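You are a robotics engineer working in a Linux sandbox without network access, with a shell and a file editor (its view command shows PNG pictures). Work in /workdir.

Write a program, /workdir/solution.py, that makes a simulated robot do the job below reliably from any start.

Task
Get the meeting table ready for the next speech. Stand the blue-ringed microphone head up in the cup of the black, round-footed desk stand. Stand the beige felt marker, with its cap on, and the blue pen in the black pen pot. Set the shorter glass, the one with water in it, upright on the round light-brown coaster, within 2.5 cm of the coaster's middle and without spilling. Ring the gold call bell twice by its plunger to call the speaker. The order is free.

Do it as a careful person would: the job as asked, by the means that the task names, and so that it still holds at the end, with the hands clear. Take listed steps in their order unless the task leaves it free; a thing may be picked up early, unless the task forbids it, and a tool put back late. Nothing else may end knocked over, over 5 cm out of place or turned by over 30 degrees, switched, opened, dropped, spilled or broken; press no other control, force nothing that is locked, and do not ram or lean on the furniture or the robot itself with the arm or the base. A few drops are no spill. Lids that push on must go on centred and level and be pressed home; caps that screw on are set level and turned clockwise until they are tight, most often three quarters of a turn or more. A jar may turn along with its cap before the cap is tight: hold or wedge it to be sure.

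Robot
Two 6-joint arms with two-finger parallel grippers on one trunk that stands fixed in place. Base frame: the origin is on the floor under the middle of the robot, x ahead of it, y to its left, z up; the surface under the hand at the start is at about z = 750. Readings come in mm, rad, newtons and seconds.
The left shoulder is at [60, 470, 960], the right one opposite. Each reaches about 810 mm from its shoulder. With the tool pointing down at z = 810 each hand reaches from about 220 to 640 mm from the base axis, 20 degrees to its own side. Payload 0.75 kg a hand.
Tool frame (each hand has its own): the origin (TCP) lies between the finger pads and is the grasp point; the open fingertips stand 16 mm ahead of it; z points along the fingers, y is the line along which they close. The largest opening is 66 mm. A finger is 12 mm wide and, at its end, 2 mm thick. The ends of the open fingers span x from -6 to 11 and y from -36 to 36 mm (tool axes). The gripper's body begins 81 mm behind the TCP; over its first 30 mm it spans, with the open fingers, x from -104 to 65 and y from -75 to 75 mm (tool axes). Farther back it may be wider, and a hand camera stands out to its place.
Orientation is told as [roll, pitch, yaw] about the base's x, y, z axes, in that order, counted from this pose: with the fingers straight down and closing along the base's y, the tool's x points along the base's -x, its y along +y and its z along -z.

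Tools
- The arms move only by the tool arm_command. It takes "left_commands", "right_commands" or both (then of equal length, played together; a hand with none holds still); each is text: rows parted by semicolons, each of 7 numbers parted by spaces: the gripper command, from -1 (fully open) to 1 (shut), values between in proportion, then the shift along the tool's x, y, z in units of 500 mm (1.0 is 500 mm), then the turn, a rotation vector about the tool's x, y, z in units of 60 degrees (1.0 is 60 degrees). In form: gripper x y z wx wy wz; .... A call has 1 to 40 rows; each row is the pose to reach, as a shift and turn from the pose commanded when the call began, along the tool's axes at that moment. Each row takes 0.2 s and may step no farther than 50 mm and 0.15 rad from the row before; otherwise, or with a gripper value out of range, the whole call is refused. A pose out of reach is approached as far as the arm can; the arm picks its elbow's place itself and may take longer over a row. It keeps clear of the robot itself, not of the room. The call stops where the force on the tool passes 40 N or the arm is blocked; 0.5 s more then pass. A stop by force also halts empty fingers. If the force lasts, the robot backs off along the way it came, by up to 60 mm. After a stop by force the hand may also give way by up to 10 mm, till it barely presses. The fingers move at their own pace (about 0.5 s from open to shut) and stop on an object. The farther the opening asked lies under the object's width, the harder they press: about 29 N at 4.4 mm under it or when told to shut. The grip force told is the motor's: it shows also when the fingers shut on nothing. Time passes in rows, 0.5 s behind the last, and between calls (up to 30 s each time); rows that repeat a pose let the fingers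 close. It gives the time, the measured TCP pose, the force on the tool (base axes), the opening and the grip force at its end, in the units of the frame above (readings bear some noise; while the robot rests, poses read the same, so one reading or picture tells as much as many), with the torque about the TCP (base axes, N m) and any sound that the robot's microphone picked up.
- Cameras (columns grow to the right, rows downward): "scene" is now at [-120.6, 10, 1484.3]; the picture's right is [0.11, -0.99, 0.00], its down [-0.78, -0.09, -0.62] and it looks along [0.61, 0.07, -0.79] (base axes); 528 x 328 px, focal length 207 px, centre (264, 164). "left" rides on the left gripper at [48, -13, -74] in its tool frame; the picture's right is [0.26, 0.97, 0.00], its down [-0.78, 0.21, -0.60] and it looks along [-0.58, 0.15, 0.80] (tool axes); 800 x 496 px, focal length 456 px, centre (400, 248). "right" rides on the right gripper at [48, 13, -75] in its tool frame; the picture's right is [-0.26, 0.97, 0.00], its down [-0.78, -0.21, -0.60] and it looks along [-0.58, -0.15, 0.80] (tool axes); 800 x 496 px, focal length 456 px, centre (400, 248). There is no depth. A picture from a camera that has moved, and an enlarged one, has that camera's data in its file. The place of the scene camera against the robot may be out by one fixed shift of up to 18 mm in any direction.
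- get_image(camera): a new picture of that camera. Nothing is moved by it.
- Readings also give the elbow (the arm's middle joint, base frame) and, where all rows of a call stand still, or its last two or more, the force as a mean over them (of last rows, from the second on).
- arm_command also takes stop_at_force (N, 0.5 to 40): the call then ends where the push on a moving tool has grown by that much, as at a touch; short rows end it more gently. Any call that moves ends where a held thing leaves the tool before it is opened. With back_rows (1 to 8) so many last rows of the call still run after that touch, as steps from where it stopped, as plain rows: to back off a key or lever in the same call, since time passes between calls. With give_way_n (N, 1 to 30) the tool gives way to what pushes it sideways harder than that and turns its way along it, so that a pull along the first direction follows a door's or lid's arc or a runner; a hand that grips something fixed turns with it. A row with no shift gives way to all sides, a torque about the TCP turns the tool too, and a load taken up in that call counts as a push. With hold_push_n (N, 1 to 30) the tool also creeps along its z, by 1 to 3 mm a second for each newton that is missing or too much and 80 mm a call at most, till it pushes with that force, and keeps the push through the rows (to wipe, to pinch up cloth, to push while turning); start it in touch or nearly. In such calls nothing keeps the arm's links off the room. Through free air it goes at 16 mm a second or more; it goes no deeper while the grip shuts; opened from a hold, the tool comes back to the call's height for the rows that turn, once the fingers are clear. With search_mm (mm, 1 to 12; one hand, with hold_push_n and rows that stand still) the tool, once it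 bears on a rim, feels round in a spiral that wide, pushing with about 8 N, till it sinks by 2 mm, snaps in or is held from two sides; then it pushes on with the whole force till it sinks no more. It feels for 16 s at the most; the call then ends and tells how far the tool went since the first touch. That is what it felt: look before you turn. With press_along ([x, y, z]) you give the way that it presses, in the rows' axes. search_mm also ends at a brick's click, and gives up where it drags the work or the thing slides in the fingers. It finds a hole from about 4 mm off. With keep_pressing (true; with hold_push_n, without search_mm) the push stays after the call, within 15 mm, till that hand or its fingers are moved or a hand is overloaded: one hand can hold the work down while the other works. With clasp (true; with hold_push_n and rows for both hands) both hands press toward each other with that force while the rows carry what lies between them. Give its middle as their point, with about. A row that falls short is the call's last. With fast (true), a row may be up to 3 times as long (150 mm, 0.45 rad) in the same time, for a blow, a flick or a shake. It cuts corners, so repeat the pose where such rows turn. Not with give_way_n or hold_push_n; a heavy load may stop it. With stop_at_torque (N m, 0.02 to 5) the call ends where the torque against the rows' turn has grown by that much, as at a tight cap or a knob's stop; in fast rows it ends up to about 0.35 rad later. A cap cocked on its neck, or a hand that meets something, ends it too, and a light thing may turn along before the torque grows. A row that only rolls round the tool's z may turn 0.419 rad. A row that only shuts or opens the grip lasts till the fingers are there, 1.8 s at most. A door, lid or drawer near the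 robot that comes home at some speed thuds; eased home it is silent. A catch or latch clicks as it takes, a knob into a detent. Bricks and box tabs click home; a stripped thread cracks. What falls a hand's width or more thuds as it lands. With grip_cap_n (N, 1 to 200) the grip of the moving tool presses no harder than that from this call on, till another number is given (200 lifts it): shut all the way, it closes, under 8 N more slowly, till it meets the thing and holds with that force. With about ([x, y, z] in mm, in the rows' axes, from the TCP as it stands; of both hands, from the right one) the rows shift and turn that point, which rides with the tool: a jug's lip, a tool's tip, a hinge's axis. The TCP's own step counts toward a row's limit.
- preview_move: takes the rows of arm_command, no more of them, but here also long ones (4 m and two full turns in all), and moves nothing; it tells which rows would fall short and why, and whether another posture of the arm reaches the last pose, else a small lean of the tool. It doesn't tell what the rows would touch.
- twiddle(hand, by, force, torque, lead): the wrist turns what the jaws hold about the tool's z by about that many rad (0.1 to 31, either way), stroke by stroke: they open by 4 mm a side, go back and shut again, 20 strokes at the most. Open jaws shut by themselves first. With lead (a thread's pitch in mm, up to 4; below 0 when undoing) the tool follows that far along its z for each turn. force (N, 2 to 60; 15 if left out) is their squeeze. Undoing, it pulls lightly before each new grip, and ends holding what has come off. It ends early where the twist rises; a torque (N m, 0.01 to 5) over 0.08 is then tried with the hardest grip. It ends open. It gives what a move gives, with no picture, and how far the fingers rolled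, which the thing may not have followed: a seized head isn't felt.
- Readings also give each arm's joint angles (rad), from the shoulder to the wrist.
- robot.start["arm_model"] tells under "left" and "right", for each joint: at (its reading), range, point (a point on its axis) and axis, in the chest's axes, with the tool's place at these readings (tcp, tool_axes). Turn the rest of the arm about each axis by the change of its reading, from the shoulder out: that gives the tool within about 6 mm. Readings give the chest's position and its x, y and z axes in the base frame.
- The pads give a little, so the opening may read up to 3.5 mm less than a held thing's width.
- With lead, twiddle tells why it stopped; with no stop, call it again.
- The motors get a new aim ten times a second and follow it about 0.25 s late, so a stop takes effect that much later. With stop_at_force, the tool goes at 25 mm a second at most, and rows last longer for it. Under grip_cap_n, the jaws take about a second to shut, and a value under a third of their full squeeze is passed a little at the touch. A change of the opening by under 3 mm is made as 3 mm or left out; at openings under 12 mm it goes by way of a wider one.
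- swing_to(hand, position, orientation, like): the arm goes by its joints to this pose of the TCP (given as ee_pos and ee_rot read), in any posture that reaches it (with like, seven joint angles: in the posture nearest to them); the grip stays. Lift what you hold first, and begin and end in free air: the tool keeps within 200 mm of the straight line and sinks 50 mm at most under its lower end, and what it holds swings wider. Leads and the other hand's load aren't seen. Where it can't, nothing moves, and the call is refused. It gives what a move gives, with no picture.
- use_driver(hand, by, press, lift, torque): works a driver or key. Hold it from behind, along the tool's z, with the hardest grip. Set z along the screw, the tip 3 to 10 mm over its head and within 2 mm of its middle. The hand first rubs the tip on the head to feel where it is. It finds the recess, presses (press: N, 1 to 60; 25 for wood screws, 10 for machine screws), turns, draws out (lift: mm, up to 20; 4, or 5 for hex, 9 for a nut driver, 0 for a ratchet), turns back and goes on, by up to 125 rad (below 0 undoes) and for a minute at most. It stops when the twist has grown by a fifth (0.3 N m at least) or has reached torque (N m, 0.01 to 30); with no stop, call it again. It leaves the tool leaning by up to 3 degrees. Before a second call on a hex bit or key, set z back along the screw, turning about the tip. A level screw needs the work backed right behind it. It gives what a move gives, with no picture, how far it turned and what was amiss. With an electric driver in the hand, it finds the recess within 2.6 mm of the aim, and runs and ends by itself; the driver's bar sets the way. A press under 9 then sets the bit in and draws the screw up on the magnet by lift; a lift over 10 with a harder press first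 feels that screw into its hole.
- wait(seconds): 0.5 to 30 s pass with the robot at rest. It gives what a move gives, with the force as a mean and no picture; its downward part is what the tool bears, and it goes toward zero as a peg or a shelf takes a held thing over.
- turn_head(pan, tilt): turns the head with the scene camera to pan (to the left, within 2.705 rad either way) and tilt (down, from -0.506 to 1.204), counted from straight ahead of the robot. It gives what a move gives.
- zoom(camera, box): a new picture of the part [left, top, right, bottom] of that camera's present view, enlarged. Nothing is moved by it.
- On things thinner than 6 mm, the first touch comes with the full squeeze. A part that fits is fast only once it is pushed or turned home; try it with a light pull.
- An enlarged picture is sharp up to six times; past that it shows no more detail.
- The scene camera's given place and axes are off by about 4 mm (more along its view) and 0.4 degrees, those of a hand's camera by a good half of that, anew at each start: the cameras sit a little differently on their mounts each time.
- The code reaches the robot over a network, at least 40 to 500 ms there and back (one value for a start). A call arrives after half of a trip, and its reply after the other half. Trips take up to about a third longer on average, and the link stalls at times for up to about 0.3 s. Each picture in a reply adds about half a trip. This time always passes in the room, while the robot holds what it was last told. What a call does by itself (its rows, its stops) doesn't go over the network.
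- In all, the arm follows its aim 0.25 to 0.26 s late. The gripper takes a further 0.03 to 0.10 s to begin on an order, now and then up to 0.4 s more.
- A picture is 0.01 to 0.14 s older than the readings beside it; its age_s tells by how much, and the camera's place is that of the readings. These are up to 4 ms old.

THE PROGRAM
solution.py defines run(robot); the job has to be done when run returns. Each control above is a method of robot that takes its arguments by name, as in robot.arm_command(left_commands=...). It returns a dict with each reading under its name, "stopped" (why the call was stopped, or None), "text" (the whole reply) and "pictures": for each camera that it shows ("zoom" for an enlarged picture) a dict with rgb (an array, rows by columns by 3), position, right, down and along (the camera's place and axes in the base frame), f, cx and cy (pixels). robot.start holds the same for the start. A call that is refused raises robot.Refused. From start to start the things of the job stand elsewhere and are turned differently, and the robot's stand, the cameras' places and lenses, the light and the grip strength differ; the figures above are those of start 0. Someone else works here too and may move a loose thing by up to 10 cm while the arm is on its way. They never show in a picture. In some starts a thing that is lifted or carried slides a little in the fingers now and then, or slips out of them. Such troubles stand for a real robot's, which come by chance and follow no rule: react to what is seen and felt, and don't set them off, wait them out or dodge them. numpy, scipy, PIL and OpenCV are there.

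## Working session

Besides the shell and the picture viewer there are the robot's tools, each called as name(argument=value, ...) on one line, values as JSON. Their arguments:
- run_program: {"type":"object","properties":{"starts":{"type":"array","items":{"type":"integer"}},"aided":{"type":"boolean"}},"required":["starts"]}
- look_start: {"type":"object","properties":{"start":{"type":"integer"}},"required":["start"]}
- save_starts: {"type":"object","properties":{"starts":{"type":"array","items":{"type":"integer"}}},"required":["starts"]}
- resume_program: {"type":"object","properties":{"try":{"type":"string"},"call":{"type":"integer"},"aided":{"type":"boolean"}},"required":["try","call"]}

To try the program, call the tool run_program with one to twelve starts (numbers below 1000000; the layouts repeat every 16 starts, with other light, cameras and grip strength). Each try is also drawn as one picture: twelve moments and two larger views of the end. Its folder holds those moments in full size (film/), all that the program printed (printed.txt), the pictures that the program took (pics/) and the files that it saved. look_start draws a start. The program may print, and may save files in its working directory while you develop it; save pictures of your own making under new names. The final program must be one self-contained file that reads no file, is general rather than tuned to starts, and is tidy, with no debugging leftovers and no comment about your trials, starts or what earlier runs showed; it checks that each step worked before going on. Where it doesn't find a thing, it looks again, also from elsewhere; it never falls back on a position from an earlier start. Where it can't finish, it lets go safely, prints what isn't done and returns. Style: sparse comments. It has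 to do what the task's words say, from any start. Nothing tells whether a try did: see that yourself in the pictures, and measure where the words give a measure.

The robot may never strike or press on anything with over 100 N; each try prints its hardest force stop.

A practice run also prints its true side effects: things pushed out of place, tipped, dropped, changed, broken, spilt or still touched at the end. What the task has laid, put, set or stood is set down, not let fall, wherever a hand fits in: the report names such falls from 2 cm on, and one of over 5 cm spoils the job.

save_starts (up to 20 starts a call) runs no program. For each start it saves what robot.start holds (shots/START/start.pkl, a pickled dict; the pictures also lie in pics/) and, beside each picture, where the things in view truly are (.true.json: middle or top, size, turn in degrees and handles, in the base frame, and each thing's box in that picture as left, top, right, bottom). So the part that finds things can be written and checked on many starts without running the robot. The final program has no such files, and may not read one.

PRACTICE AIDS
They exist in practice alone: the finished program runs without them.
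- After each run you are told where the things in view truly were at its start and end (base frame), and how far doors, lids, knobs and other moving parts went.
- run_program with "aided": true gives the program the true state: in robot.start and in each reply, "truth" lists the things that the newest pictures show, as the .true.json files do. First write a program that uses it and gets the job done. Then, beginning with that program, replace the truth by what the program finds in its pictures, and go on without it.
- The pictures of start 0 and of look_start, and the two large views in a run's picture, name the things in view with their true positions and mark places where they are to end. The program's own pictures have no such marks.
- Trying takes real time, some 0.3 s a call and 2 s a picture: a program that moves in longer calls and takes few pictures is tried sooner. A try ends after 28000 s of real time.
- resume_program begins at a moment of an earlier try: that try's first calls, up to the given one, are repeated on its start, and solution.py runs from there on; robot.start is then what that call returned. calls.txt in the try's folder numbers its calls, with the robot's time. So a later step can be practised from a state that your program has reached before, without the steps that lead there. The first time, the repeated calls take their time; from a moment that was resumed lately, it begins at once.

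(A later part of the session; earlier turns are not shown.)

View /workdir/tmp/m.png

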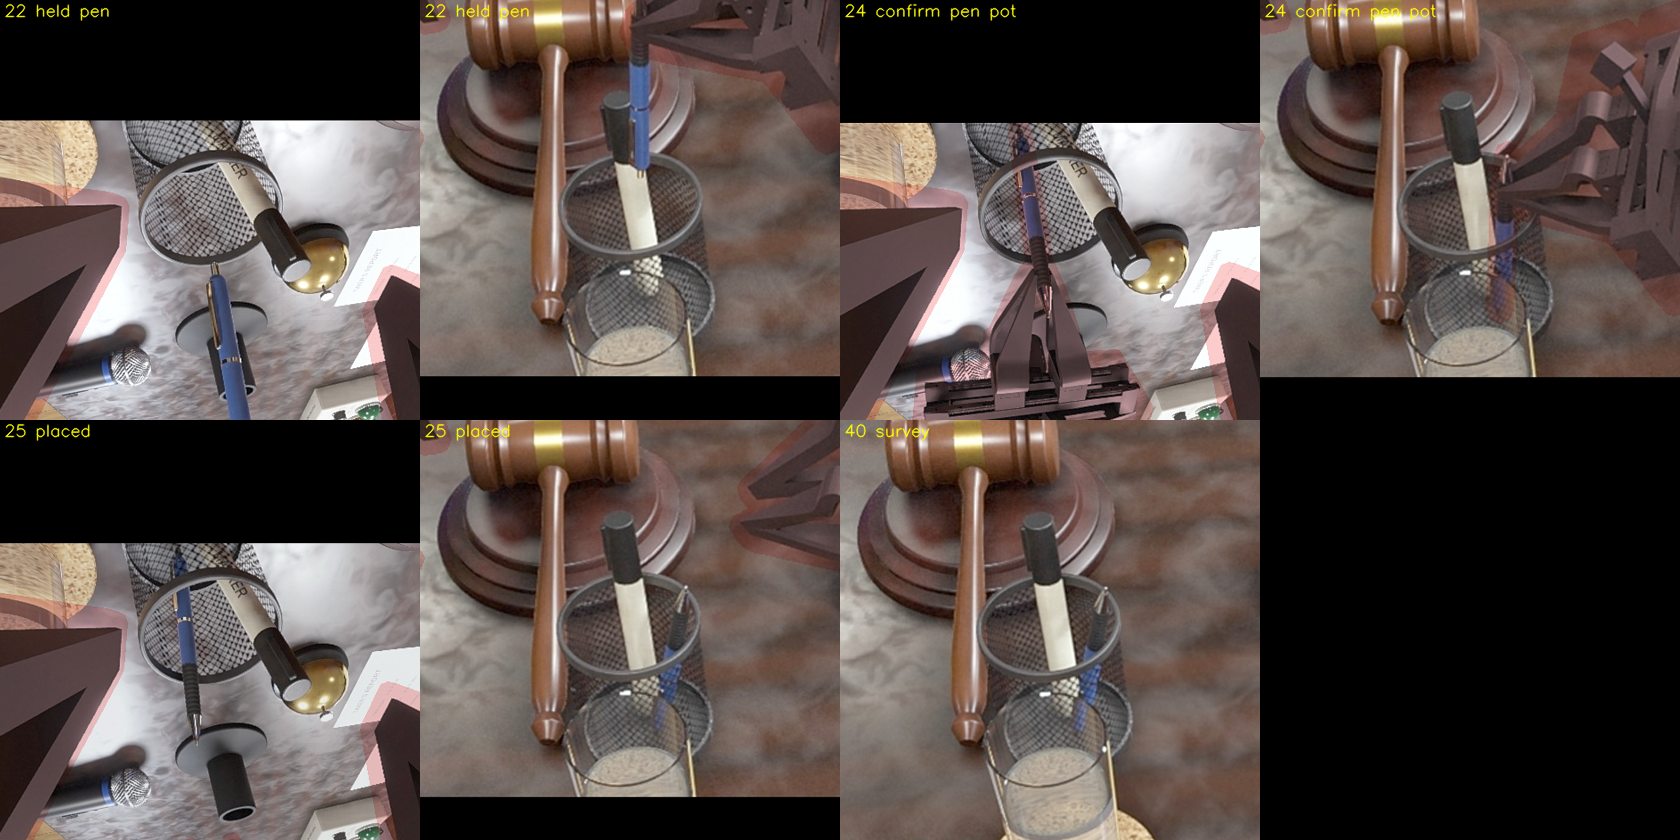

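```bash
cd /workdir && cat dev/build.py dev/p1_geom.py dev/p2_arm.py
```

```text
import sys,glob,re
parts=sorted(glob.glob('/workdir/dev/p[0-9]*.py'))
args=sys.argv[1:]
text=''.join(open(f).read() for f in parts)
if 'final' in args: text=''.join(l[4:].replace('  #I','') if l.rstrip().endswith('#I') else l for l in text.splitlines(True) if not l.rstrip().endswith('#D'))
else: text+=open('/workdir/dev/z_debug.py').read()+''.join(open(f).read() for f in args)
open('/workdir/solution.py','w').write(text)
compile(text,'solution.py','exec')
print('built',text.count('\n'),'lines')
"""Gets the meeting table ready: bell, marker, pen, water glass and microphone.

Lengths are in mm and angles in rad, in the robot's base frame.
"""

import contextlib
import copy
import itertools
from dataclasses import dataclass

import cv2
import numpy as np
from scipy import ndimage, optimize, spatial
from scipy.spatial.transform import Rotation

TABLE = 750.0
UP = np.array([0.0, 0.0, 1.0])
DEG = np.pi / 180


class Setback(Exception):
    """A step did not work out; it may be tried again."""


# ---------------------------------------------------------------- geometry


def norm(v):
    return np.linalg.norm(v, axis=-1)


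def unit(v):
    v = np.asarray(v, float)
    return v / (norm(v)[..., None] + 1e-12)


def dot(a, b):
    return (a * b).sum(-1)


def angle(a, b):
    return np.arccos(np.clip(dot(unit(a), unit(b)), -1, 1))


def turn(v):
    return Rotation.from_rotvec(v).as_matrix()


def turn_vector(R):
    return Rotation.from_matrix(R).as_rotvec()


def turn_onto(a, b):
    return turn(unit(np.cross(a, b)) * angle(a, b))


def rot(axis, a):
    """Turns by the angles a about coordinate axis 0, 1 or 2."""
    i, j = (axis + 1) % 3, (axis + 2) % 3
    R = np.zeros(np.shape(a) + (3, 3))
    R[..., axis, axis] = 1
    R[..., i, i] = R[..., j, j] = np.cos(a)
    R[..., j, i] = np.sin(a)
    R[..., i, j] = -np.sin(a)
    return R


def heading(a):
    return np.stack([np.cos(a), np.sin(a), np.zeros_like(a)], -1)


@dataclass
class Pose:
    p: np.ndarray
    R: np.ndarray

    def __matmul__(self, other):
        return Pose(self.p + self.R @ other.p, self.R @ other.R)

    def __add__(self, shift):
        return Pose(self.p + shift, self.R)

    def __getitem__(self, index):
        return Pose(self.p[index], self.R[index])

    def inverse(self):
        return Pose(-self.R.T @ self.p, self.R.T)

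    def apply(self, points):
        return np.asarray(points, float) @ np.swapaxes(self.R, -1, -2) + self.p[..., None, :]

    def point(self, local):
        return self.p + self.R @ np.asarray(local, float)

    def back(self, distance):
        return self + self.R[..., 2] * -distance

    def toward(self, other, share):
        part = turn(turn_vector(other.R @ np.swapaxes(self.R, -1, -2)) * share)
        return Pose(self.p + (other.p - self.p) * share, part @ self.R)

    def nudged(self, d):
        return Pose(self.p + d[:3], turn(d[3:]) @ self.R)


# -------------------------------------------------------------------- arms

SIDE = {"left": -1, "right": 1}
TOOL_DOWN = np.diag([-1.0, 1.0, -1.0])
JOINT_LOW = np.array([-3.054, -1.815, 0.035, -3.054, -1.833, -3.054]) + 0.11
JOINT_HIGH = np.array([3.054, 1.222, 3.107, 3.054, 2.199, 3.054]) - 0.11
OPEN = 66.0

# How far each joint trails its command as it rises and as it falls,
# unloaded and for each N m that it bears.
LAG = np.array([[-0.14, -0.30, -0.10, -0.15, -0.22, -0.25], [0.14, 0.70, -0.15, 0.15, 0.22, 0.2]]) * DEG
LAG_PER_LOAD = np.array([[0, 0.10, 0.04, 0.7, 0.3, 0.3], [0, 0.28, 0.30, 0.9, 0.5, 0.5]]) * DEG

# Likely errors of an arm: joint readings, place and tilt of its foot, link lengths, camera mount.
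ARM_ERRORS = np.r_[np.repeat([1.2, 3], 3) * DEG, 7, 5, 3, 0.5 * DEG, 0.5 * DEG, 1.0, 1.0, np.repeat([3, 0.4 * DEG], 3)]


def tool_axes(azimuth, tilt, roll=0.0):
    """Fingers pointing down, then tilted up toward the azimuth and rolled."""
    return rot(2, azimuth) @ rot(1, -np.asarray(tilt)) @ TOOL_DOWN @ rot(2, roll)


@dataclass
class Links:
    shoulder: np.ndarray
    elbow: np.ndarray
    wrist: np.ndarray
    tool: Pose
    axes: list

    def torques(self, payload):
        pivots = [self.shoulder] * 2 + [self.elbow] + [self.wrist] * 3
        masses = [(1, 0.8, (self.shoulder + self.elbow) / 2), (2, 0.6, (self.elbow + self.wrist) / 2),
                  (5, 0.8, self.wrist + self.tool.R @ [-10, 0, 70]), (5, payload, self.tool.p)]
        return np.stack([sum(9.8e-3 * kg * dot(np.cross(UP, at - pivots[j]), self.axes[j])
                             for last, kg, at in masses if j <= last) for j in range(6)], -1)


class Build:
    """An arm's kinematics, for one set of joint readings or for many at once."""

    def __init__(self, side, errors=ARM_ERRORS * 0):
        self.side, self.offset, self.mount = side, errors[:6], errors[13:]
        self.foot = Pose([60, -470 * side, 960] + errors[6:9], turn([*errors[9:11], 0]))
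        self.upper, self.fore, self.hand = np.array([59.5, 0, 300 + errors[11]]), 300 + errors[12], 199.7

    def links(self, q):
        q, side = q + self.offset, self.side
        waist = self.foot.R @ rot(2, side * q[..., 0])
        fore = waist @ rot(1, q[..., 1] + q[..., 2])
        rolled = fore @ rot(2, side * q[..., 3])
        R = rolled @ rot(1, q[..., 4]) @ rot(2, side * q[..., 5])
        elbow = self.foot.p + waist @ rot(1, q[..., 1]) @ self.upper
        wrist = elbow + fore[..., 2] * self.fore
        axes = [side * waist[..., 2], waist[..., 1], waist[..., 1],
                side * fore[..., 2], rolled[..., 1], side * R[..., 2]]
        return Links(np.broadcast_to(self.foot.p, wrist.shape), elbow, wrist,
                     Pose(wrist + R[..., 2] * self.hand, R), axes)

    def tool(self, q):
        return self.links(q).tool

    def solve(self, pose, bend):
        """Joint readings for tool poses, the wrist bent one way (+1) or the other; NaN out of reach."""
        w = (pose.p - self.hand * pose.R[..., 2] - self.foot.p) @ self.foot.R
        upper, crook, side = norm(self.upper), np.arctan2(self.upper[0], self.upper[2]), self.side
        waist = np.arctan2(w[..., 1], w[..., 0])
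        elbow = np.arccos(np.clip((dot(w, w) - upper**2 - self.fore**2) / (2 * upper * self.fore), -1, 1))
        lean = np.arctan2(norm(w[..., :2]), w[..., 2])
        lean = lean - np.arctan2(self.fore * np.sin(elbow), upper + self.fore * np.cos(elbow))
        M = np.swapaxes(self.foot.R @ rot(2, waist) @ rot(1, lean + elbow), -1, -2) @ pose.R
        q = np.stack([side * waist, lean - crook, elbow + crook,
                      side * np.arctan2(bend * M[..., 1, 2], bend * M[..., 0, 2]),
                      bend * np.arccos(np.clip(M[..., 2, 2], -1, 1)),
                      side * np.arctan2(bend * M[..., 2, 1], -bend * M[..., 2, 0])], -1)
        return np.where(norm(w)[..., None] < upper + self.fore, q - self.offset, np.nan)


class Arm:
    """One arm, steered by joint angles so that each joint's friction can be allowed for."""

    def __init__(self, robot, hand):
        self.robot, self.hand, self.side = robot, hand, SIDE[hand]
        self.told = self.true = Build(self.side)
        self.bias = np.zeros((2, 6))
        self.held = None
        self.opening = OPEN
        self.heard = []
        self.take(robot.start)
        self.command = self.q

    def take(self, reply):
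        self.q = np.delete(np.array(reply[self.hand + "_joint angles"], float), 2)
        R = Rotation.from_euler("xyz", reply[self.hand + "_ee_rot"]).as_matrix() @ TOOL_DOWN
        finer = self.told.solve(Pose(np.array(reply[self.hand + "_ee_pos"], float), R), 1)[:3]
        if np.all(np.abs(finer - self.q[:3]) < 0.003):
            self.q[:3] = finer
        self.width = float(reply[self.hand + "_width"])
        self.heard += [line[6:].strip() for line in reply["text"].split("\n") if line.startswith("heard:")]

    @property
    def pose(self):
        return self.true.tool(self.q)

    def aim(self, q, way):
        """The command that brings the joints to these readings, moving this way (-1 to 1)."""
        load = self.told.links(q).torques(self.held.shape.mass if self.held else 0.0)
        rising, falling = LAG + LAG_PER_LOAD * load + self.bias
        return q - (rising + falling) / 2 - way * (rising - falling) / 2

    def learn(self, q, way):
        for row, moved in zip(self.bias, (way > 0, way < 0)):
            row += moved * np.clip(self.q - q, -0.008, 0.008) * [0.3, 0.5, 0.35, 0.2, 0.2, 0.2]
        self.bias[:] = np.clip(self.bias, -0.015, 0.015)

    def play(self, commands):
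        """Sends joint commands as rows of tool poses."""
        steps = []
        for a, b in zip([self.command] + commands[:-1], commands):
            one, other = self.told.tool(a), self.told.tool(b)
            n = int(max(norm(other.p - one.p) / 45, norm(turn_vector(other.R @ one.R.T)) / 0.13)) + 1
            steps += list(np.linspace(a, b, n + 1)[1:])
        for first in range(0, len(steps), 40):
            origin, rows = self.told.tool(self.command).inverse(), []
            for q in steps[first:first + 40]:
                step = origin @ self.told.tool(q)
                row = [1 - 2 * self.opening / OPEN, *step.p / 500, *turn_vector(step.R) / (60 * DEG)]
                rows.append(" ".join(f"{v:.6f}" for v in row))
            try:
                reply = self.robot.arm_command(**{self.hand + "_commands": ";".join(rows)})
            except self.robot.Refused as refusal:
                raise Setback(f"a move of the {self.hand} arm was refused: {refusal}") from None
            self.take(reply)
            self.command = q
            self.check(reply)

    def send(self, command):
        pose = self.told.tool(command)
        reply = self.robot.swing_to(
            hand=self.hand, position=pose.p.tolist(), like=np.insert(command, 2, 0.0).tolist(),
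            orientation=Rotation.from_matrix(pose.R @ TOOL_DOWN).as_euler("xyz").tolist())
        self.take(reply)
        self.command = command
        return reply

    def check(self, reply):
        """After a stop the command is not known, so it is set to where the arm is."""
        if reply["stopped"]:
            self.command = self.q
            with contextlib.suppress(self.robot.Refused):
                self.send(self.aim(self.q, 0))
            raise Setback(f"the {self.hand} arm was {reply['stopped'][:120]}")

    def swing(self, q, splits=4):
        """Goes by the joints; a swing that is long or refused is made in two parts."""
        if np.abs(q - self.q).max() < (1.0 if self.held else 2.4):
            way = np.sign(q - self.q) * (np.abs(q - self.q) > 0.05)
            with contextlib.suppress(self.robot.Refused):
                self.check(self.send(self.aim(q, way)))
                return self.learn(q, way)
        if not splits:
            raise Setback(f"the {self.hand} arm cannot swing there")
        stops = [self.q + (q - self.q) * share for share in (0.5, 0.35, 0.65)]
        self.swing(next((stop for stop in stops if abs(stop[4]) > 10 * DEG), stops[0]), splits - 1)
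        self.swing(q, splits - 1)

    def rest(self):
        """Takes the strain off the joints, so that they do not creep."""
        self.play([self.aim(self.q, 0)])

    def grip(self, opening):
        self.opening = float(np.clip(opening, 0, OPEN))
        self.play([self.command] * 3)
        return self.width

    def commands(self, path):
        """Commands along a path, each joint's friction taken up before it has to turn."""
        way, commands = np.zeros(6), []
        for a, b in zip(path, path[1:]):
            new = np.where(np.abs(b - a) > 0.02 * DEG, np.sign(b - a), way)
            if np.any(new[:3] != way[:3]):
                commands.append(self.aim(a, np.where(new == way, way, 0.8 * new)))
            way = new
            commands.append(self.aim(b, way))
        return commands, way

    def line(self, goal, step, start=None):
        """Joint angles along the straight way to a tool pose, slowing toward its end."""
        start = self.q if start is None else start
        here = self.true.tool(start)
        n = int(max(norm(goal.p - here.p), 250 * norm(turn_vector(goal.R @ here.R.T))) / step) + 1
        shares = np.r_[np.arange(1, n), n - 0.35, n] / n
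        path = np.array([start] + [self.true.solve(here.toward(goal, s), np.sign(start[4])) for s in shares])
        if not np.all(np.abs(np.diff(path, axis=0)) < 0.6):
            raise Setback(f"the {self.hand} arm cannot go that way")
        return path

    def glide(self, goal, step=10.0, free=True):
        """Moves in a straight line; if it may touch something (not free), the push stays on."""
        path = self.line(goal, step)
        commands, way = self.commands(path)
        self.play(commands + commands[-1:] * 2 + [self.aim(path[-1], 0)] * free)
        if free:
            self.learn(path[-1], way * ((path[-1] - path[0]) * way > 0.4 * DEG))

    def reach(self, goal, within=1.0, point=(0, 0, 0), step=10.0):
        """Goes straight to a pose, then corrects till the tool's given point is where it should be."""
        self.glide(goal, step)
        for _ in range(4):
            here = self.pose
            miss = goal.point(point) - here.point(point)
            askew = norm(turn_vector(goal.R @ here.R.T)) > 1.2 * DEG
            if norm(miss) < within and not askew:
                break
            self.glide(goal if askew else here + miss, step)
```

```bash
cd /workdir && cat dev/p3_cam.py dev/p4_body.py dev/p5_shape.py
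```

```text
# ----------------------------------------------------------------- cameras

HEAD_TURN = {"pan": -0.08, "tilt": 0.86}
WORK_AREA = np.array([[x, y, z] for x, z in ((215, TABLE), (790, TABLE)) for y in (-430, 290)], float)
MAP = np.stack(np.meshgrid(np.arange(200.0, 880), np.arange(-500.0, 350), [TABLE], indexing="ij"), -1)[:, :, 0]


def blur(image, sigma):
    return cv2.GaussianBlur(image, (0, 0), sigma)


def grow(mask, pixels):
    return cv2.dilate(mask.astype(np.uint8), cv2.getStructuringElement(cv2.MORPH_ELLIPSE, (2 * pixels + 1,) * 2)) > 0


class View:
    """A picture, the pinhole camera that took it, and which of its pixels show the room."""

    def __init__(self, picture):
        self.rgb = np.ascontiguousarray(picture["rgb"])
        axes = np.array([picture["right"], picture["down"], picture["along"]]).T
        self.pose = Pose(np.array(picture["position"], float), Rotation.from_matrix(axes).as_matrix())
        self.f = float(picture["f"])
        self.centre = np.array([picture["cx"], picture["cy"]]) - 0.5
        self.free = np.ones(self.rgb.shape[:2], np.uint8)
        self.layers = {}

    def at(self, pose):
        view = copy.copy(self)
        view.pose = pose
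        return view

    def depth(self, points):
        return (points - self.pose.p) @ self.pose.R[:, 2]

    def project(self, points):
        c = (points - self.pose.p) @ self.pose.R
        uv = self.f * c[..., :2] / np.maximum(c[..., 2:], 1.0) + self.centre
        return np.where(c[..., 2:] > 1.0, uv, -1e4)

    def on_level(self, uv, z):
        rays = (np.asarray(uv, float) - self.centre) / self.f @ self.pose.R[:, :2].T + self.pose.R[:, 2]
        return self.pose.p + rays * (z - self.pose.p[2]) / rays[..., 2:]

    def flat(self):
        """The picture as a map of the table, and where that is valid."""
        uv = self.project(MAP).astype(np.float32)
        rgb = cv2.remap(self.rgb, uv, None, cv2.INTER_LINEAR, borderMode=cv2.BORDER_REPLICATE)
        return rgb, cv2.remap(self.free, uv, None, cv2.INTER_NEAREST) > 0

    def hide(self, points, margin):
        """Blanks out a convex body."""
        points = points[self.depth(points) > 8]
        if len(points) > 2:
            ring = heading(np.arange(8) * np.pi / 4) @ self.pose.R.T * margin
            uv = np.clip(self.project(points[:, None] + ring), -8000, 8000).reshape(-1, 2)
            cv2.fillConvexPoly(self.free, cv2.convexHull(uv.round().astype(np.int32)), 0)


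def stitch(robot, whole, corners, focal):
    """One enlarged scene picture of the region around these points, joined from tiles."""
    size = np.array(whole.rgb.shape[1::-1])
    scale = min(6.0, focal / whole.f)
    tile = size / scale
    uv = whole.project(corners) + 0.5
    middle, span = (uv.max(0) + uv.min(0)) / 2, np.clip(np.ptp(uv, axis=0), tile, size)
    low = np.clip(middle - span / 2, 0, size - span)
    view = copy.copy(whole)
    view.f, view.centre, view.layers = whole.f * scale, (whole.centre + 0.5 - low) * scale - 0.5, {}
    shape = tuple(int(v) for v in (span * scale).round())
    total, weight = np.zeros(shape[::-1] + (3,), np.float32), np.zeros(shape[::-1], np.float32)
    ramps = [np.minimum(np.minimum(np.arange(n), np.arange(n)[::-1]) + 0.1, 16) for n in size[::-1]]
    feather = np.outer(*ramps).astype(np.float32)
    counts = np.ceil((span - tile) / (tile - 20 / scale) - 1e-6).astype(int) + 1
    for u, v in itertools.product(*[np.linspace(a, a + s - t, n) for a, s, t, n in zip(low, span, tile, counts)]):
        edges = [float(x) for x in (u, v, u + tile[0], v + tile[1])]
        part = View(robot.zoom(camera="scene", box=edges)["pictures"]["zoom"])
        k = view.f / part.f
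        M = np.c_[k * np.eye(2), view.centre - k * part.centre]
        rgb = cv2.warpAffine(part.rgb.astype(np.float32), M, shape, flags=cv2.INTER_CUBIC,
                             borderMode=cv2.BORDER_REPLICATE)
        w = cv2.warpAffine(cv2.resize(feather, part.rgb.shape[1::-1]), M, shape)
        shared = (w > 1) & (weight > 1) & (rgb.max(-1) < 240)
        if shared.sum() > 200:
            rgb *= (total[shared] / weight[shared][:, None]).mean(0) / (rgb[shared].mean(0) + 1e-3)
        total += rgb * w[..., None]
        weight += w
    view.rgb = np.clip(total / (weight[..., None] + 1e-9), 0, 255).astype(np.uint8)
    view.free = (weight > 0).astype(np.uint8)
    return view


def grain(rgb, valid):
    """The fine pattern of the table top, without the outlines of what lies on it."""
    f = rgb.astype(np.float32) / 255
    level = np.log(0.6 * f[..., 2] + 0.4 * f[..., 1] + 0.06)
    smooth = blur(level, 1.0)
    steep = np.hypot(cv2.Sobel(smooth, -1, 1, 0), cv2.Sobel(smooth, -1, 0, 1)) / 8 > 0.055
    valid = valid & ~grow(steep | (blur(f[..., 1], 1.5) > 0.96), 2)
    w = valid.astype(np.float32)

    def mean(image, sigma):
        return blur(image * w, sigma) / (blur(w, sigma) + 1e-6)

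    band = mean(level, 1.0) - mean(level, 3.5)
    return band / (np.sqrt(mean(band * band, 4)) + 3e-3) * w, valid


def peak(scores):
    _, best, _, (j, i) = cv2.minMaxLoc(scores)
    if not (0 < i < scores.shape[0] - 1 and 0 < j < scores.shape[1] - 1):
        return 0.0, np.zeros(2)
    before, after = np.array([scores[i - 1, j], scores[i, j - 1]]), np.array([scores[i + 1, j], scores[i, j + 1]])
    return best, [i, j] + (after - before) / (2 * (2 * best - before - after) + 1e-9)


def match(view, pattern, scope):
    """Points of the table's map and the pixels at which a hand picture shows them, or None."""
    nudge = np.zeros(6)
    for reach, half, stride in ((scope, 18, 18), (7, 14, 16), (3, 12, 14)):
        moved = view.at(view.pose.nudged(nudge))
        rgb, valid = moved.flat()
        seen, valid = grain(rgb, valid & (norm(MAP - moved.pose.p) ** 2 < 1100 * (moved.pose.p[2] - TABLE)))
        padded, there, here = np.pad(pattern, reach), [], []
        for i, j in itertools.product(*[range(half, n - half, stride) for n in pattern.shape]):
            patch = np.s_[i - half:i + half, j - half:j + half]
            if valid[patch].mean() > 0.7:
                window = padded[i - half:i + half + 2 * reach, j - half:j + half + 2 * reach]
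                score, at = peak(cv2.matchTemplate(window, seen[patch], cv2.TM_CCORR_NORMED))
                if score > (0.3 if reach > 7 else 0.4):
                    there.append(MAP[i, j] + [*(at - reach), 0])
                    here.append(MAP[i, j])
        if len(here) < 10:
            return None
        there, here = np.array(there), np.array(here)
        if reach > 7:
            _, agree = cv2.estimateAffine2D(here[:, :2].copy(), there[:, :2].copy(), method=cv2.RANSAC,
                                            ransacReprojThreshold=4, maxIters=5000)
            there, here = there[agree[:, 0] > 0], here[agree[:, 0] > 0]
        pixels = moved.project(here)

        def misses(d):
            return (view.at(view.pose.nudged(d)).on_level(pixels, TABLE) - there)[:, :2]

        nudge = optimize.least_squares(lambda d: np.r_[misses(d).ravel() / 0.3, d[:3] / 30, d[3:] / 0.1], nudge,
                                       loss="soft_l1" if reach > 7 else "cauchy", x_scale=[1] * 3 + [0.003] * 3).x
    good = np.flatnonzero(norm(misses(nudge)) < 0.9)
    if len(good) < max(20, len(pixels) / 2):
        return None
    good = good[::len(good) // 100 + 1]
    return there[good], pixels[good]


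class Cameras:
    """Takes pictures, and keeps cameras and arms calibrated on the table's grain as all of them see it."""

    def __init__(self, robot, arms):
        self.robot, self.arms = robot, arms
        robot.turn_head(**HEAD_TURN)
        robot.wait(seconds=0.5)
        self.whole = View(robot.get_image(camera="scene")["pictures"]["scene"])
        self.head = self.whole.pose
        self.errors = np.zeros(6 + len(ARM_ERRORS) * len(arms))
        self.pattern = None
        self.sightings = []
        self.lenses = {}

    def scene(self, corners=WORK_AREA, focal=1250):
        view = stitch(self.robot, self.whole.at(self.head), corners, focal)
        for arm in self.arms:
            hide_arm(view, arm)
        if self.pattern is None:
            self.pattern = grain(*view.flat())[0]
        return view

    def hand(self, arm):
        view = View(self.robot.get_image(camera=arm.hand)["pictures"][arm.hand])
        q, on_tool = arm.q, arm.told.tool(arm.q).inverse() @ view.pose

        def place():
            return arm.true.tool(q) @ on_tool.nudged(arm.true.mount)

        if arm not in self.lenses:
            lens = self.lenses[arm] = view.at(on_tool)
            lens.free = view.free.copy()
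            for finger in fingers(OPEN):
                lens.hide(finger, 4)
        view.pose = place()
        for other in self.arms:
            hide_arm(view, other, own=other is arm)
        found = match(view, self.pattern, 60 if self.calibrated(arm) < 4 else 20)
        if found:
            lens = view.at(view.pose)
            lens.rgb = lens.free = lens.layers = None
            self.sightings.append((arm, place, lens, found[1], self.whole.project(found[0])))
            self.adjust()
            view.pose = place()
        return view

    def shows(self, arm, poses, points):
        """For each tool pose, the share of the points that the open hand's camera has in view."""
        lens = self.lenses[arm]
        pixels = lens.project((points - poses.p[:, None]) @ poses.R).astype(np.float32)
        return cv2.remap(lens.free, pixels, None, cv2.INTER_NEAREST).mean(1)

    def calibrated(self, arm):
        return sum(sighting[0] is arm for sighting in self.sightings)

    def adjust(self):
        def misses(x):
            self.head = self.whole.pose.nudged(x[:6] * np.repeat([10, 0.4 * DEG], 3))
            for arm, errors in zip(self.arms, x[6:].reshape(len(self.arms), -1)):
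                arm.true = Build(arm.side, errors * ARM_ERRORS)
            scene, rows = self.whole.at(self.head), [x / 3]
            for _, place, lens, pixels, scene_pixels in self.sightings:
                gap = lens.at(place()).on_level(pixels, TABLE) - scene.on_level(scene_pixels, TABLE)
                rows.append(gap[:, :2].ravel() / 1.5)
            return np.concatenate(rows)

        self.errors = optimize.least_squares(misses, self.errors, loss="soft_l1", max_nfev=6).x
        misses(self.errors)


# --------------------------------------------------------- the robot's body


def loft(sections, spacing):
    """Points on the front and sides of a bar whose sections are (z, least x, most x, least y, most y)."""
    points = []
    for a, b in zip(np.array(sections[:-1], float), np.array(sections[1:], float)):
        for z, x0, x1, y0, y1 in np.linspace(a, b, int(abs(a[0] - b[0]) / spacing) + 2):
            xs, ys = (np.linspace(lo, hi, int(abs(hi - lo) / spacing) + 2) for lo, hi in ((x0, x1), (y0, y1)))
            points += [(x, y, z) for x in xs for y in ys if x in (x0, x1) or y in (y0, y1) or z == sections[0][0]]
    return np.unique(np.round(points, 1), axis=0)


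FINGER = loft([(15, -3, 8, 0, 2), (0, -8, 11, 1.5, 8), (-58, -29, 29, 7, 27), (-82, -22, 22, 7, 27)], 11)
PALM = [loft([(-81, -38, 28, -76, 76), (-108, -38, 28, -76, 76)], 15),
        loft([(-69, 30, 65, -24, 24), (-96, 30, 65, -24, 24)], 15),
        loft([(-93, -106, -38, -24, 24), (-148, -118, -38, -24, 24)], 15),
        loft([(-108, -32, 32, -36, 36), (-225, -32, 32, -36, 36)], 25)]
LINK = 40.0


def fingers(opening):
    return [(FINGER + [0, opening / 2, 0]) * [1, s, 1] for s in (1, -1)]


def hide_arm(view, arm, own=False):
    links = arm.true.links(arm.q)
    for part in fingers(arm.width) + ([] if own else PALM):
        view.hide(links.tool.apply(part), 2.5 if own else 5)
    if not own:
        for a, b in ((links.shoulder, links.elbow), (links.elbow, links.wrist)):
            view.hide(np.linspace(a, b, 5), LINK + 5)


# -------------------------------------------------------------- the things

FAR = 90


@dataclass(eq=False)
class Shape:
    """A solid of revolution, described along its axis from the end at 0."""

    name: str
    profile: list  # (place on the axis, radius) of the outside
    sides: list  # stretches of the profile whose outline shows
    rings: list  # circles that show as edges: (place, radius, how)
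    colours: list  # (from, to, colour)
    lies: tuple = None  # when lying: height of the axis at 0, and its rise
    mass: float = 0.0
    spacing: float = 5.0
    hollow: tuple = (0, 0)  # floor and radius of its inside

    def __post_init__(self):
        self.length = max(s for s, _ in self.profile)
        self.widest = max(r for _, r in self.profile)
        marks = []
        for a, b in self.sides:
            for s in np.linspace(a, b, int((b - a) / self.spacing) + 2):
                marks += [(s, self.radius(s), self.slope(s), side, 0, 0) for side in (-1, 1)]
        for s, r, how in self.rings:
            n = max(10, int(2 * np.pi * r / self.spacing))
            face = {"band": 0, "top": 1, "bottom": -1, "whole": 2}[how]
            marks += [(s, r, self.slope(s) * (face == 0), 0, a, face) for a in np.arange(n) * 2 * np.pi / n]
        self.marks = tuple(np.array(marks, np.float32).T)
        s, r = np.meshgrid(np.arange(-FAR, self.length + FAR), np.arange(self.widest + FAR), indexing="ij")
        solid = (s >= 0) & (s <= self.length) & (r <= self.radius(s)) & ((s <= self.hollow[0]) | (r >= self.hollow[1]))
        self.distances = ndimage.distance_transform_edt(~solid)

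    def radius(self, s):
        return np.interp(s, *zip(*self.profile))

    def slope(self, s):
        return self.radius(s + 0.5) - self.radius(s - 0.5)


def ball(middle, radius, first, last):
    return [(middle - radius * np.cos(a), radius * np.sin(a)) for a in np.linspace(first, last, 9) * DEG]


MIC = Shape("microphone", [(0, 16.2), (37, 16.5), (177.5, 19.4), (185.5, 19.6)] + ball(206.5, 25.3, 52, 180),
            sides=[(3, 183), (193, 222)],
            rings=[(0, 16, "bottom"), (37, 16.5, "band"), (177.5, 19.5, "band"), (185.5, 19.6, "band")],
            colours=[(10, 110, "dark"), (180, 183, "blue")], lies=(13.2, 0.052), mass=0.25)
MARKER = Shape("marker", [(0, 8), (40, 8.3), (40.1, 8.1), (134, 8.0), (138, 6.4), (140, 3.5)],
               sides=[(3, 135)], rings=[(0, 7.8, "bottom"), (40, 8.2, "band"), (138.5, 6, "top")],
               colours=[(6, 35, "dark"), (45, 133, "pale")], lies=(8.4, 0.0), mass=0.02)
PEN = Shape("pen", [(0, 0.5), (19, 4), (50.5, 4.9), (50.6, 5.2), (130, 5.2), (135, 2.6), (135.1, 1.7), (142, 1.7)],
            sides=[(4, 130)], rings=[(50.5, 5, "band"), (84, 5.2, "band"), (133, 3.8, "top")],
            colours=[(23, 47, "dark"), (53, 130, "blue")], lies=(5.2, 0.0), mass=0.01)
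STAND = Shape("desk stand", [(0, 62), (6.5, 62), (19, 24.2), (95, 23.6)], sides=[(24, 92)],
              rings=[(0, 61.5, "band"), (6.5, 61.5, "top"), (20, 24.2, "band"), (95, 23.6, "top"), (95, 19.5, "top")],
              colours=[(9, 90, "dark")], spacing=6, hollow=(20, 19.5))
POT = Shape("pen pot", [(0, 40), (98, 40)], sides=[(10, 90)],
            rings=[(0, 40, "band"), (8, 39.5, "whole"), (98, 38, "whole"), (91, 40, "band"), (97, 40, "whole")],
            colours=[(8, 90, "dark")], spacing=6, hollow=(4, 37))
GLASS = Shape("water glass", [(0, 28.5), (120, 31.5)], sides=[(8, 116)],
              rings=[(120, 31, "whole"), (120, 31.1, "whole"), (74, 28.5, "whole"), (2, 28, "band")],
              colours=[], mass=0.35)
COASTER = Shape("coaster", [(0, 50), (6, 50)], sides=[], rings=[(5.5, 49.7, "top"), (0, 49.7, "band")],
                colours=[(6, 6, "cork")])
BELL = Shape("bell", [(0, 43), (8, 43), (13, 37), (21, 36), (29, 32.5), (37, 25), (43, 15), (46, 3), (58, 3),
                      (58.1, 7), (61, 7)], sides=[(14, 38)],
             rings=[(0, 42.5, "band"), (14, 37, "band"), (60, 7, "top")], colours=[(18, 40, "gold")], spacing=4)
SHAPES = [POT, STAND, COASTER, BELL, GLASS, MIC, MARKER, PEN]
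HOME = {MARKER: POT, PEN: POT, GLASS: COASTER, MIC: STAND}


def outline(shape, base, axis, view):
    """For each pose: pixels on the shape's edges, the edges' directions, and which of them face the camera."""
    s, r, slope, side, around, face = shape.marks
    B = ((base - view.pose.p) @ view.pose.R).astype(np.float32)[:, None]
    A = (axis @ view.pose.R).astype(np.float32)[:, None]
    height = -dot(B, A)
    U = -B - height[..., None] * A
    away = norm(U) + 1e-6
    U /= away[..., None]
    V = np.cross(A, U)
    limb = (r + slope * (height - s)) / away
    cos = np.where(side != 0, np.clip(limb, -1, 1), np.cos(around))
    sin = np.where(side != 0, side * np.sqrt(1 - cos * cos), np.sin(around))
    shows = np.where(side != 0, np.abs(limb) < 0.97, (cos > limb) | (face * (height - s) > 0) | (face == 2))
    radial = cos[..., None] * U + sin[..., None] * V
    point = B + s[:, None] * A + r[:, None] * radial
    tangent = np.where(side[:, None] != 0, A + slope[:, None] * radial, cos[..., None] * V - sin[..., None] * U)
    xy = point[..., :2] / np.maximum(point[..., 2:], 1)
    pixels = (view.f * xy + view.centre).astype(np.float32)
    return pixels, tangent[..., :2] - xy * tangent[..., 2:], shows & (point[..., 2] > 1)
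```

```bash
cd /workdir && cat dev/p6_see.py
```

```text
# ------------------------------------------------------------------ seeing


def ramp(x, low, high):
    return np.clip((x - low) / (high - low), 0, 1)


def edge_layer(view, sigma):
    """The direction of the picture's edges (as doubled angles), whatever their contrast."""
    if "edges" not in view.layers:
        level = blur(np.log(view.rgb.astype(np.float32) / 255 + 0.08), 0.8)
        gx, gy = cv2.Sobel(level, -1, 1, 0) / 8, cv2.Sobel(level, -1, 0, 1) / 8
        gx, gy = gx - 0.8 * blur(gx, 4), gy - 0.8 * blur(gy, 4)
        xx, yy, xy = (gx * gx).mean(-1), (gy * gy).mean(-1), (gx * gy).mean(-1)
        weight = view.free / (xx + yy + 0.018**2 + 0.5 * blur(xx + yy, 2.5))
        view.layers["edges"] = np.dstack([(xx - yy) * weight, 2 * xy * weight, view.free]).astype(np.float32)
    sigma = 2 ** (round(2 * np.log2(max(sigma, 0.7))) / 2)
    if sigma not in view.layers:
        view.layers[sigma] = blur(view.layers["edges"], sigma)
    return view.layers[sigma]


def colour_layer(view, name):
    if name not in view.layers:
        r, g, b = np.moveaxis(blur(view.rgb.astype(np.float32) / 255, 1.2), -1, 0)
        warmth, bright = (r - b) / (r + b + 0.1), np.maximum(np.maximum(r, g), b)
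        share = {
            "blue": lambda: ramp(-warmth, 0.10, 0.22),
            "pale": lambda: ramp(g, 0.35, 0.6) * ramp(warmth, -0.12, -0.05) * ramp(warmth, 0.35, 0.25),
            "dark": lambda: ramp(bright, 0.65, 0.4) * ramp(np.abs(warmth), 0.25, 0.12),
            "cork": lambda: ramp(bright, 0.35, 0.55) * ramp(warmth, 0.03, 0.09),
            "gold": lambda: ramp((g - b) / (g + b + 0.1), 0.1, 0.22) * ramp(g / (r + 0.01), 0.5, 0.65),
        }[name]()
        view.layers[name] = np.dstack([share * view.free, view.free]).astype(np.float32)
    return view.layers[name]


def sample(layer, pixels):
    return np.moveaxis(cv2.remap(layer, pixels.astype(np.float32), None, cv2.INTER_LINEAR), -1, 0)


def colour_spots(shape, base, axis, view, first, last):
    s = np.linspace(first, last, 12)
    middle = base[:, None] + s[:, None] * axis[:, None]
    if first == last:
        return middle + heading(np.arange(12) * 2.4) * np.linspace(0.3, 0.85, 12)[:, None] * shape.widest
    sideways = unit(np.cross(axis, view.pose.p - base))[:, None]
    a = np.tile([-0.5, 0.0, 0.5], 4)[:, None]
    return middle + shape.radius(s)[:, None] * (np.cos(a) * np.cross(sideways, axis[:, None]) + np.sin(a) * sideways)


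def evidence(shape, base, axis, views, slack):
    """For each pose: how well the outline fits, how well the colours fit, and how much of it is in view."""
    edges, seen, whole = np.zeros((3, len(base)))
    colours, spots = np.zeros((2, len(shape.colours), len(base)))
    for view in views:
        pixels, tangent, shows = outline(shape, base, axis, view)
        tx, ty = np.moveaxis(unit(tangent), -1, 0)
        c, s, free = sample(edge_layer(view, slack * view.f / max(np.median(view.depth(base)), 80)), pixels)
        edges += ((c * (ty * ty - tx * tx) - 2 * s * tx * ty) * shows).sum(-1)
        seen += (free * shows).sum(-1)
        whole = np.maximum(whole, shows.sum(-1))
        for k, (first, last, name) in enumerate(shape.colours):
            share, free = sample(colour_layer(view, name),
                                 view.project(colour_spots(shape, base, axis, view, first, last)))
            colours[k] += share.sum(-1)
            spots[k] += free.sum(-1)
    colour = ((colours + 0.4) / (spots + 1)).prod(0) ** (1 / max(len(colours), 1))
    return edges / np.maximum(seen, 0.4 * whole + 1), colour, seen / (whole + 1)


def likeness(shape, base, axis, views, slack):
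    scores = []
    for first in range(0, len(base), 2000):
        edges, colour, _ = evidence(shape, base[first:first + 2000], axis[first:first + 2000], views, slack)
        scores.append((edges + 0.03) * (0.15 + 0.85 * colour))
    return np.concatenate(scores)


@dataclass
class Thing:
    shape: Shape
    base: np.ndarray
    axis: np.ndarray
    score: float = 0.0
    seen: float = 0.0

    def at(self, s):
        return self.base + np.multiply.outer(s, self.axis)

    def moved(self, pose):
        return Thing(self.shape, pose.point(self.base), pose.R @ self.axis, self.score, self.seen)

    def gap(self, other):
        ends = [0, self.shape.length]
        return norm(self.at(ends) - other.at(ends)).max()

    def distance(self, points):
        """From each point to the thing's surface, up to FAR."""
        d, table = points - self.base, self.shape.distances
        s = d @ self.axis
        r = np.sqrt(np.maximum(dot(d, d) - s * s, 0))
        return table[np.clip(s + FAR + 0.5, 0, table.shape[0] - 1).astype(int),
                     np.minimum(r + 0.5, table.shape[1] - 1).astype(int)]

    def balls(self):
        s = np.linspace(0, self.shape.length, 13)
        return self.at(s), self.shape.radius(s)

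    def rated(self, views):
        pose = self.shape, self.base[None], self.axis[None], views, 0.7
        return Thing(self.shape, self.base, self.axis, likeness(*pose)[0], evidence(*pose)[2][0])


def fit(shape, poses, seeds, spread, views, cost=None, tries=4):
    """The best of a family of poses: the likeliest seeds are refined by ever finer sampling."""
    rng = np.random.default_rng(0)

    def rate(x, slack):
        score = likeness(shape, *poses(x), views, slack)
        return score - (cost(x) * np.abs(score).max() if cost else 0)

    scores, results = rate(seeds, 2.2), []
    for _ in range(min(tries, len(seeds))):
        x, cloud = seeds[np.argmax(scores)], np.diag(np.square(spread, dtype=float))
        scores = np.where(norm((seeds - x) / spread) < 2.5, -np.inf, scores)
        for slack in (2.2, 2.2, 1.3, 1.3, 0.7, 0.7, 0.7):
            tried = rng.multivariate_normal(x, cloud, 60 * len(x))
            elite = tried[np.argsort(rate(tried, slack))[-8 * len(x):]]
            cloud = 0.8 * np.cov(elite.T) + 0.2 * cloud
            x = elite.mean(0)
        results.append((rate(x[None], 0.7)[0], x))
    base, axis = poses(max(results, key=lambda r: r[0])[1][None])
    return Thing(shape, base[0], axis[0]).rated(views)


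def grid(*ranges):
    return np.stack(np.meshgrid(*ranges, indexing="ij"), -1).reshape(-1, len(ranges)).astype(float)


def resting(shape, level=TABLE):
    """Poses on a level surface, by the middle's x and y and, for what lies, the heading."""
    def poses(x):
        base = np.c_[x[:, :2], np.full(len(x), level)]
        if not shape.lies:
            return base, np.tile(UP, (len(x), 1))
        flat = heading(x[:, 2])
        return base - flat * shape.length / 2 + UP * shape.lies[0], unit(flat + UP * shape.lies[1])
    return poses


def track(thing, views, level=TABLE):
    """A resting thing, looked for close to where it was."""
    shape, count = thing.shape, 3 if thing.shape.lies else 2
    old = np.array([*thing.at(shape.length / 2)[:2], np.arctan2(thing.axis[1], thing.axis[0])])[:count]
    steps = np.array([2.0, 2.0, 0.025])[:count]
    return fit(shape, resting(shape, level), old + steps * grid(*[np.arange(-4, 5)] * count), steps, views,
               cost=lambda x: 0.05 * np.log1p(((x - old) / steps) ** 2).sum(-1), tries=3)


def search(shape, views, low, high):
    """A resting thing, looked for everywhere between two corners."""
    seeds = grid(np.arange(low[0], high[0], 4), np.arange(low[1], high[1], 4))
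    if shape.lies:
        first, last, name = shape.colours[-1]
        mark = (first + last) / 2
        height = TABLE + shape.lies[0] + mark * shape.lies[1] + 0.7 * shape.radius(mark)
        spots = np.c_[seeds, np.full(len(seeds), height)][None]
        share = np.max([sample(colour_layer(v, name), v.project(spots))[0, 0] for v in views], 0)
        seeds = seeds[share > 0.3]
        turns = np.arange(0, 360, 4) * DEG
        seeds = np.c_[np.repeat(seeds, len(turns), 0), np.tile(turns, len(seeds))]
        seeds[:, :2] += heading(seeds[:, 2])[:, :2] * (shape.length / 2 - mark)
        seeds = by_colour(shape, resting(shape), seeds, views)
    if not len(seeds):
        return None
    return fit(shape, resting(shape), seeds, np.array([3, 3, 0.04])[:seeds.shape[1]], views, tries=5)


def by_colour(shape, poses, seeds, views, most=12000):
    """Thins out seeds by a quick look at the colours along and beside the axis."""
    if len(seeds) <= most:
        return seeds
    base, axis = poses(seeds)
    score = np.zeros(len(seeds))
    for view, (first, last, name) in itertools.product(views, shape.colours):
        beside = unit(np.cross(axis, view.pose.p - base)) * (shape.widest + 5)
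        for s, (offset, weight) in itertools.product(np.linspace(first, last, 3), ((0, 1), (1, -0.4), (-1, -0.4))):
            u, v = view.project(base + s * axis + offset * beside).round().astype(int).T
            layer = colour_layer(view, name)[..., 0]
            shown = (u >= 0) & (v >= 0) & (u < layer.shape[1]) & (v < layer.shape[0])
            score[shown] += weight * layer[v[shown], u[shown]] * (offset == 0 or name != "dark")
    return seeds[np.argsort(score)[-most:]]


def adrift(thing, views, spread, seeds=None, frame=np.eye(3), pivot=None):
    """A thing in any pose near a given one.

    It may shift along and turn about the frame's axes; spread tells how far that is likely.
    """
    pivot = thing.at(thing.shape.length / 2) if pivot is None else pivot
    spread = np.array(spread, float)

    def poses(x):
        R = turn(x[:, 3:] @ frame.T)
        return pivot + R @ (thing.base - pivot) + np.einsum("nij,nj->ni", R, x[:, :3] @ frame.T), R @ thing.axis

    return fit(thing.shape, poses, np.zeros((1, 6)) if seeds is None else seeds,
               np.minimum(spread, np.repeat([2.5, 0.025], 3)), views,
               cost=lambda x: 0.015 * np.log1p((x / spread) ** 2).sum(-1), tries=3)


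def centred(held):
    """A thing in the tool's frame, as the shutting fingers draw it to the plane between them."""
    along, axis = dot(held.base, held.axis), unit(held.axis * [1, 0, 1])
    return Thing(held.shape, (held.base - held.axis * along) * [1, 0, 1] + axis * along, axis)


def in_fingers(arm, views):
    """The held thing, which may have slid along its axis or swivelled between the pads."""
    tool, held = arm.pose, arm.held
    thing = held.moved(tool)
    frame = np.array([thing.axis, tool.R[:, 1], np.cross(thing.axis, tool.R[:, 1])]).T
    seeds = grid(np.arange(-45, 46, 5), [0], [-4, 0, 4], [0], np.arange(-90, 91, 2) * DEG, [0])
    pivot = thing.at((tool.point([2, 0, 5]) - thing.base) @ thing.axis)
    thing = adrift(thing, views, [10, 2.5, 4, 0.001, 0.2, 0.035], seeds, frame, pivot)
    shifts, turns = np.arange(-4, 5, 2), np.arange(-3, 4, 1.5) * DEG
    seeds = grid([-3, 0, 3], shifts, shifts, [0], turns, turns)
    return adrift(thing, views, [4, 4, 4, 0.001, 0.05, 0.05], seeds, frame, pivot)


def in_pot(shape, pot, views):
    """A pen or marker standing in the pot, either end down, leaning any way."""
    floor, play = pot.at(POT.hollow[0] + shape.widest / 3), POT.hollow[1] - shape.widest
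    spots = grid(*[np.arange(-30, 31, 6)] * 2)
    feet, tops = spots[norm(spots) < play + 3], play * heading(np.arange(0, 360, 9) * DEG)[:, :2]
    seeds = np.array([[*foot, *top] for foot in feet for top in np.vstack([tops, tops[::3] / 2])])

    def poses(x, sign):
        foot, top = (xy / np.maximum(norm(xy) / (play + 3), 1)[:, None] for xy in (x[:, :2], x[:, 2:]))
        up = unit(np.c_[top - foot, np.full(len(x), POT.length - POT.hollow[0])])
        return floor + np.c_[foot, np.zeros(len(x))] + up * shape.length * (sign < 0), up * sign

    return max((fit(shape, lambda x: poses(x, sign), seeds, np.full(4, 3.0), views, tries=2)
                for sign in (1, -1)), key=lambda thing: thing.score)


def at_home(shape, home, views):
    """The thing as it would stand on its coaster, in its cup or in the pot."""
    if shape is GLASS:
        seeds = home.base[:2] + grid(*[np.arange(-30, 31, 3)] * 2)
        return fit(shape, resting(shape, TABLE + COASTER.length), seeds, np.full(2, 2.0), views, tries=2)
    if shape is MIC:
        leans = grid([0], [0], [0], *[np.arange(-6, 7, 2) * DEG] * 2, [0])
        seated = Thing(MIC, home.at(STAND.hollow[0]), UP)
        return adrift(seated, views, [1.5, 1.5, 3, 0.05, 0.05, 0.001], leans, pivot=seated.at(40))
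    return in_pot(shape, home, views)


def is_home(thing, home):
    foot = min(thing.at(0), thing.at(thing.shape.length), key=lambda end: end[2])
    off, height = norm((foot - home.base)[:2]), foot[2] - TABLE
    if thing.shape is GLASS:
        return off < 16
    return abs(thing.axis[2]) > 0.7 and off < home.shape.hollow[1] and height < home.shape.hollow[0] + 15


def without(thing, views):
    """The views with a thing blanked out."""
    blanked = [copy.copy(view) for view in views]
    middles, sizes = thing.balls()
    for view in blanked:
        view.free, view.layers = view.free.copy(), {}
        for k in range(0, len(middles) - 1, 2):
            view.hide(middles[k:k + 3], sizes[k:k + 3].max() + 3)
    return blanked
```

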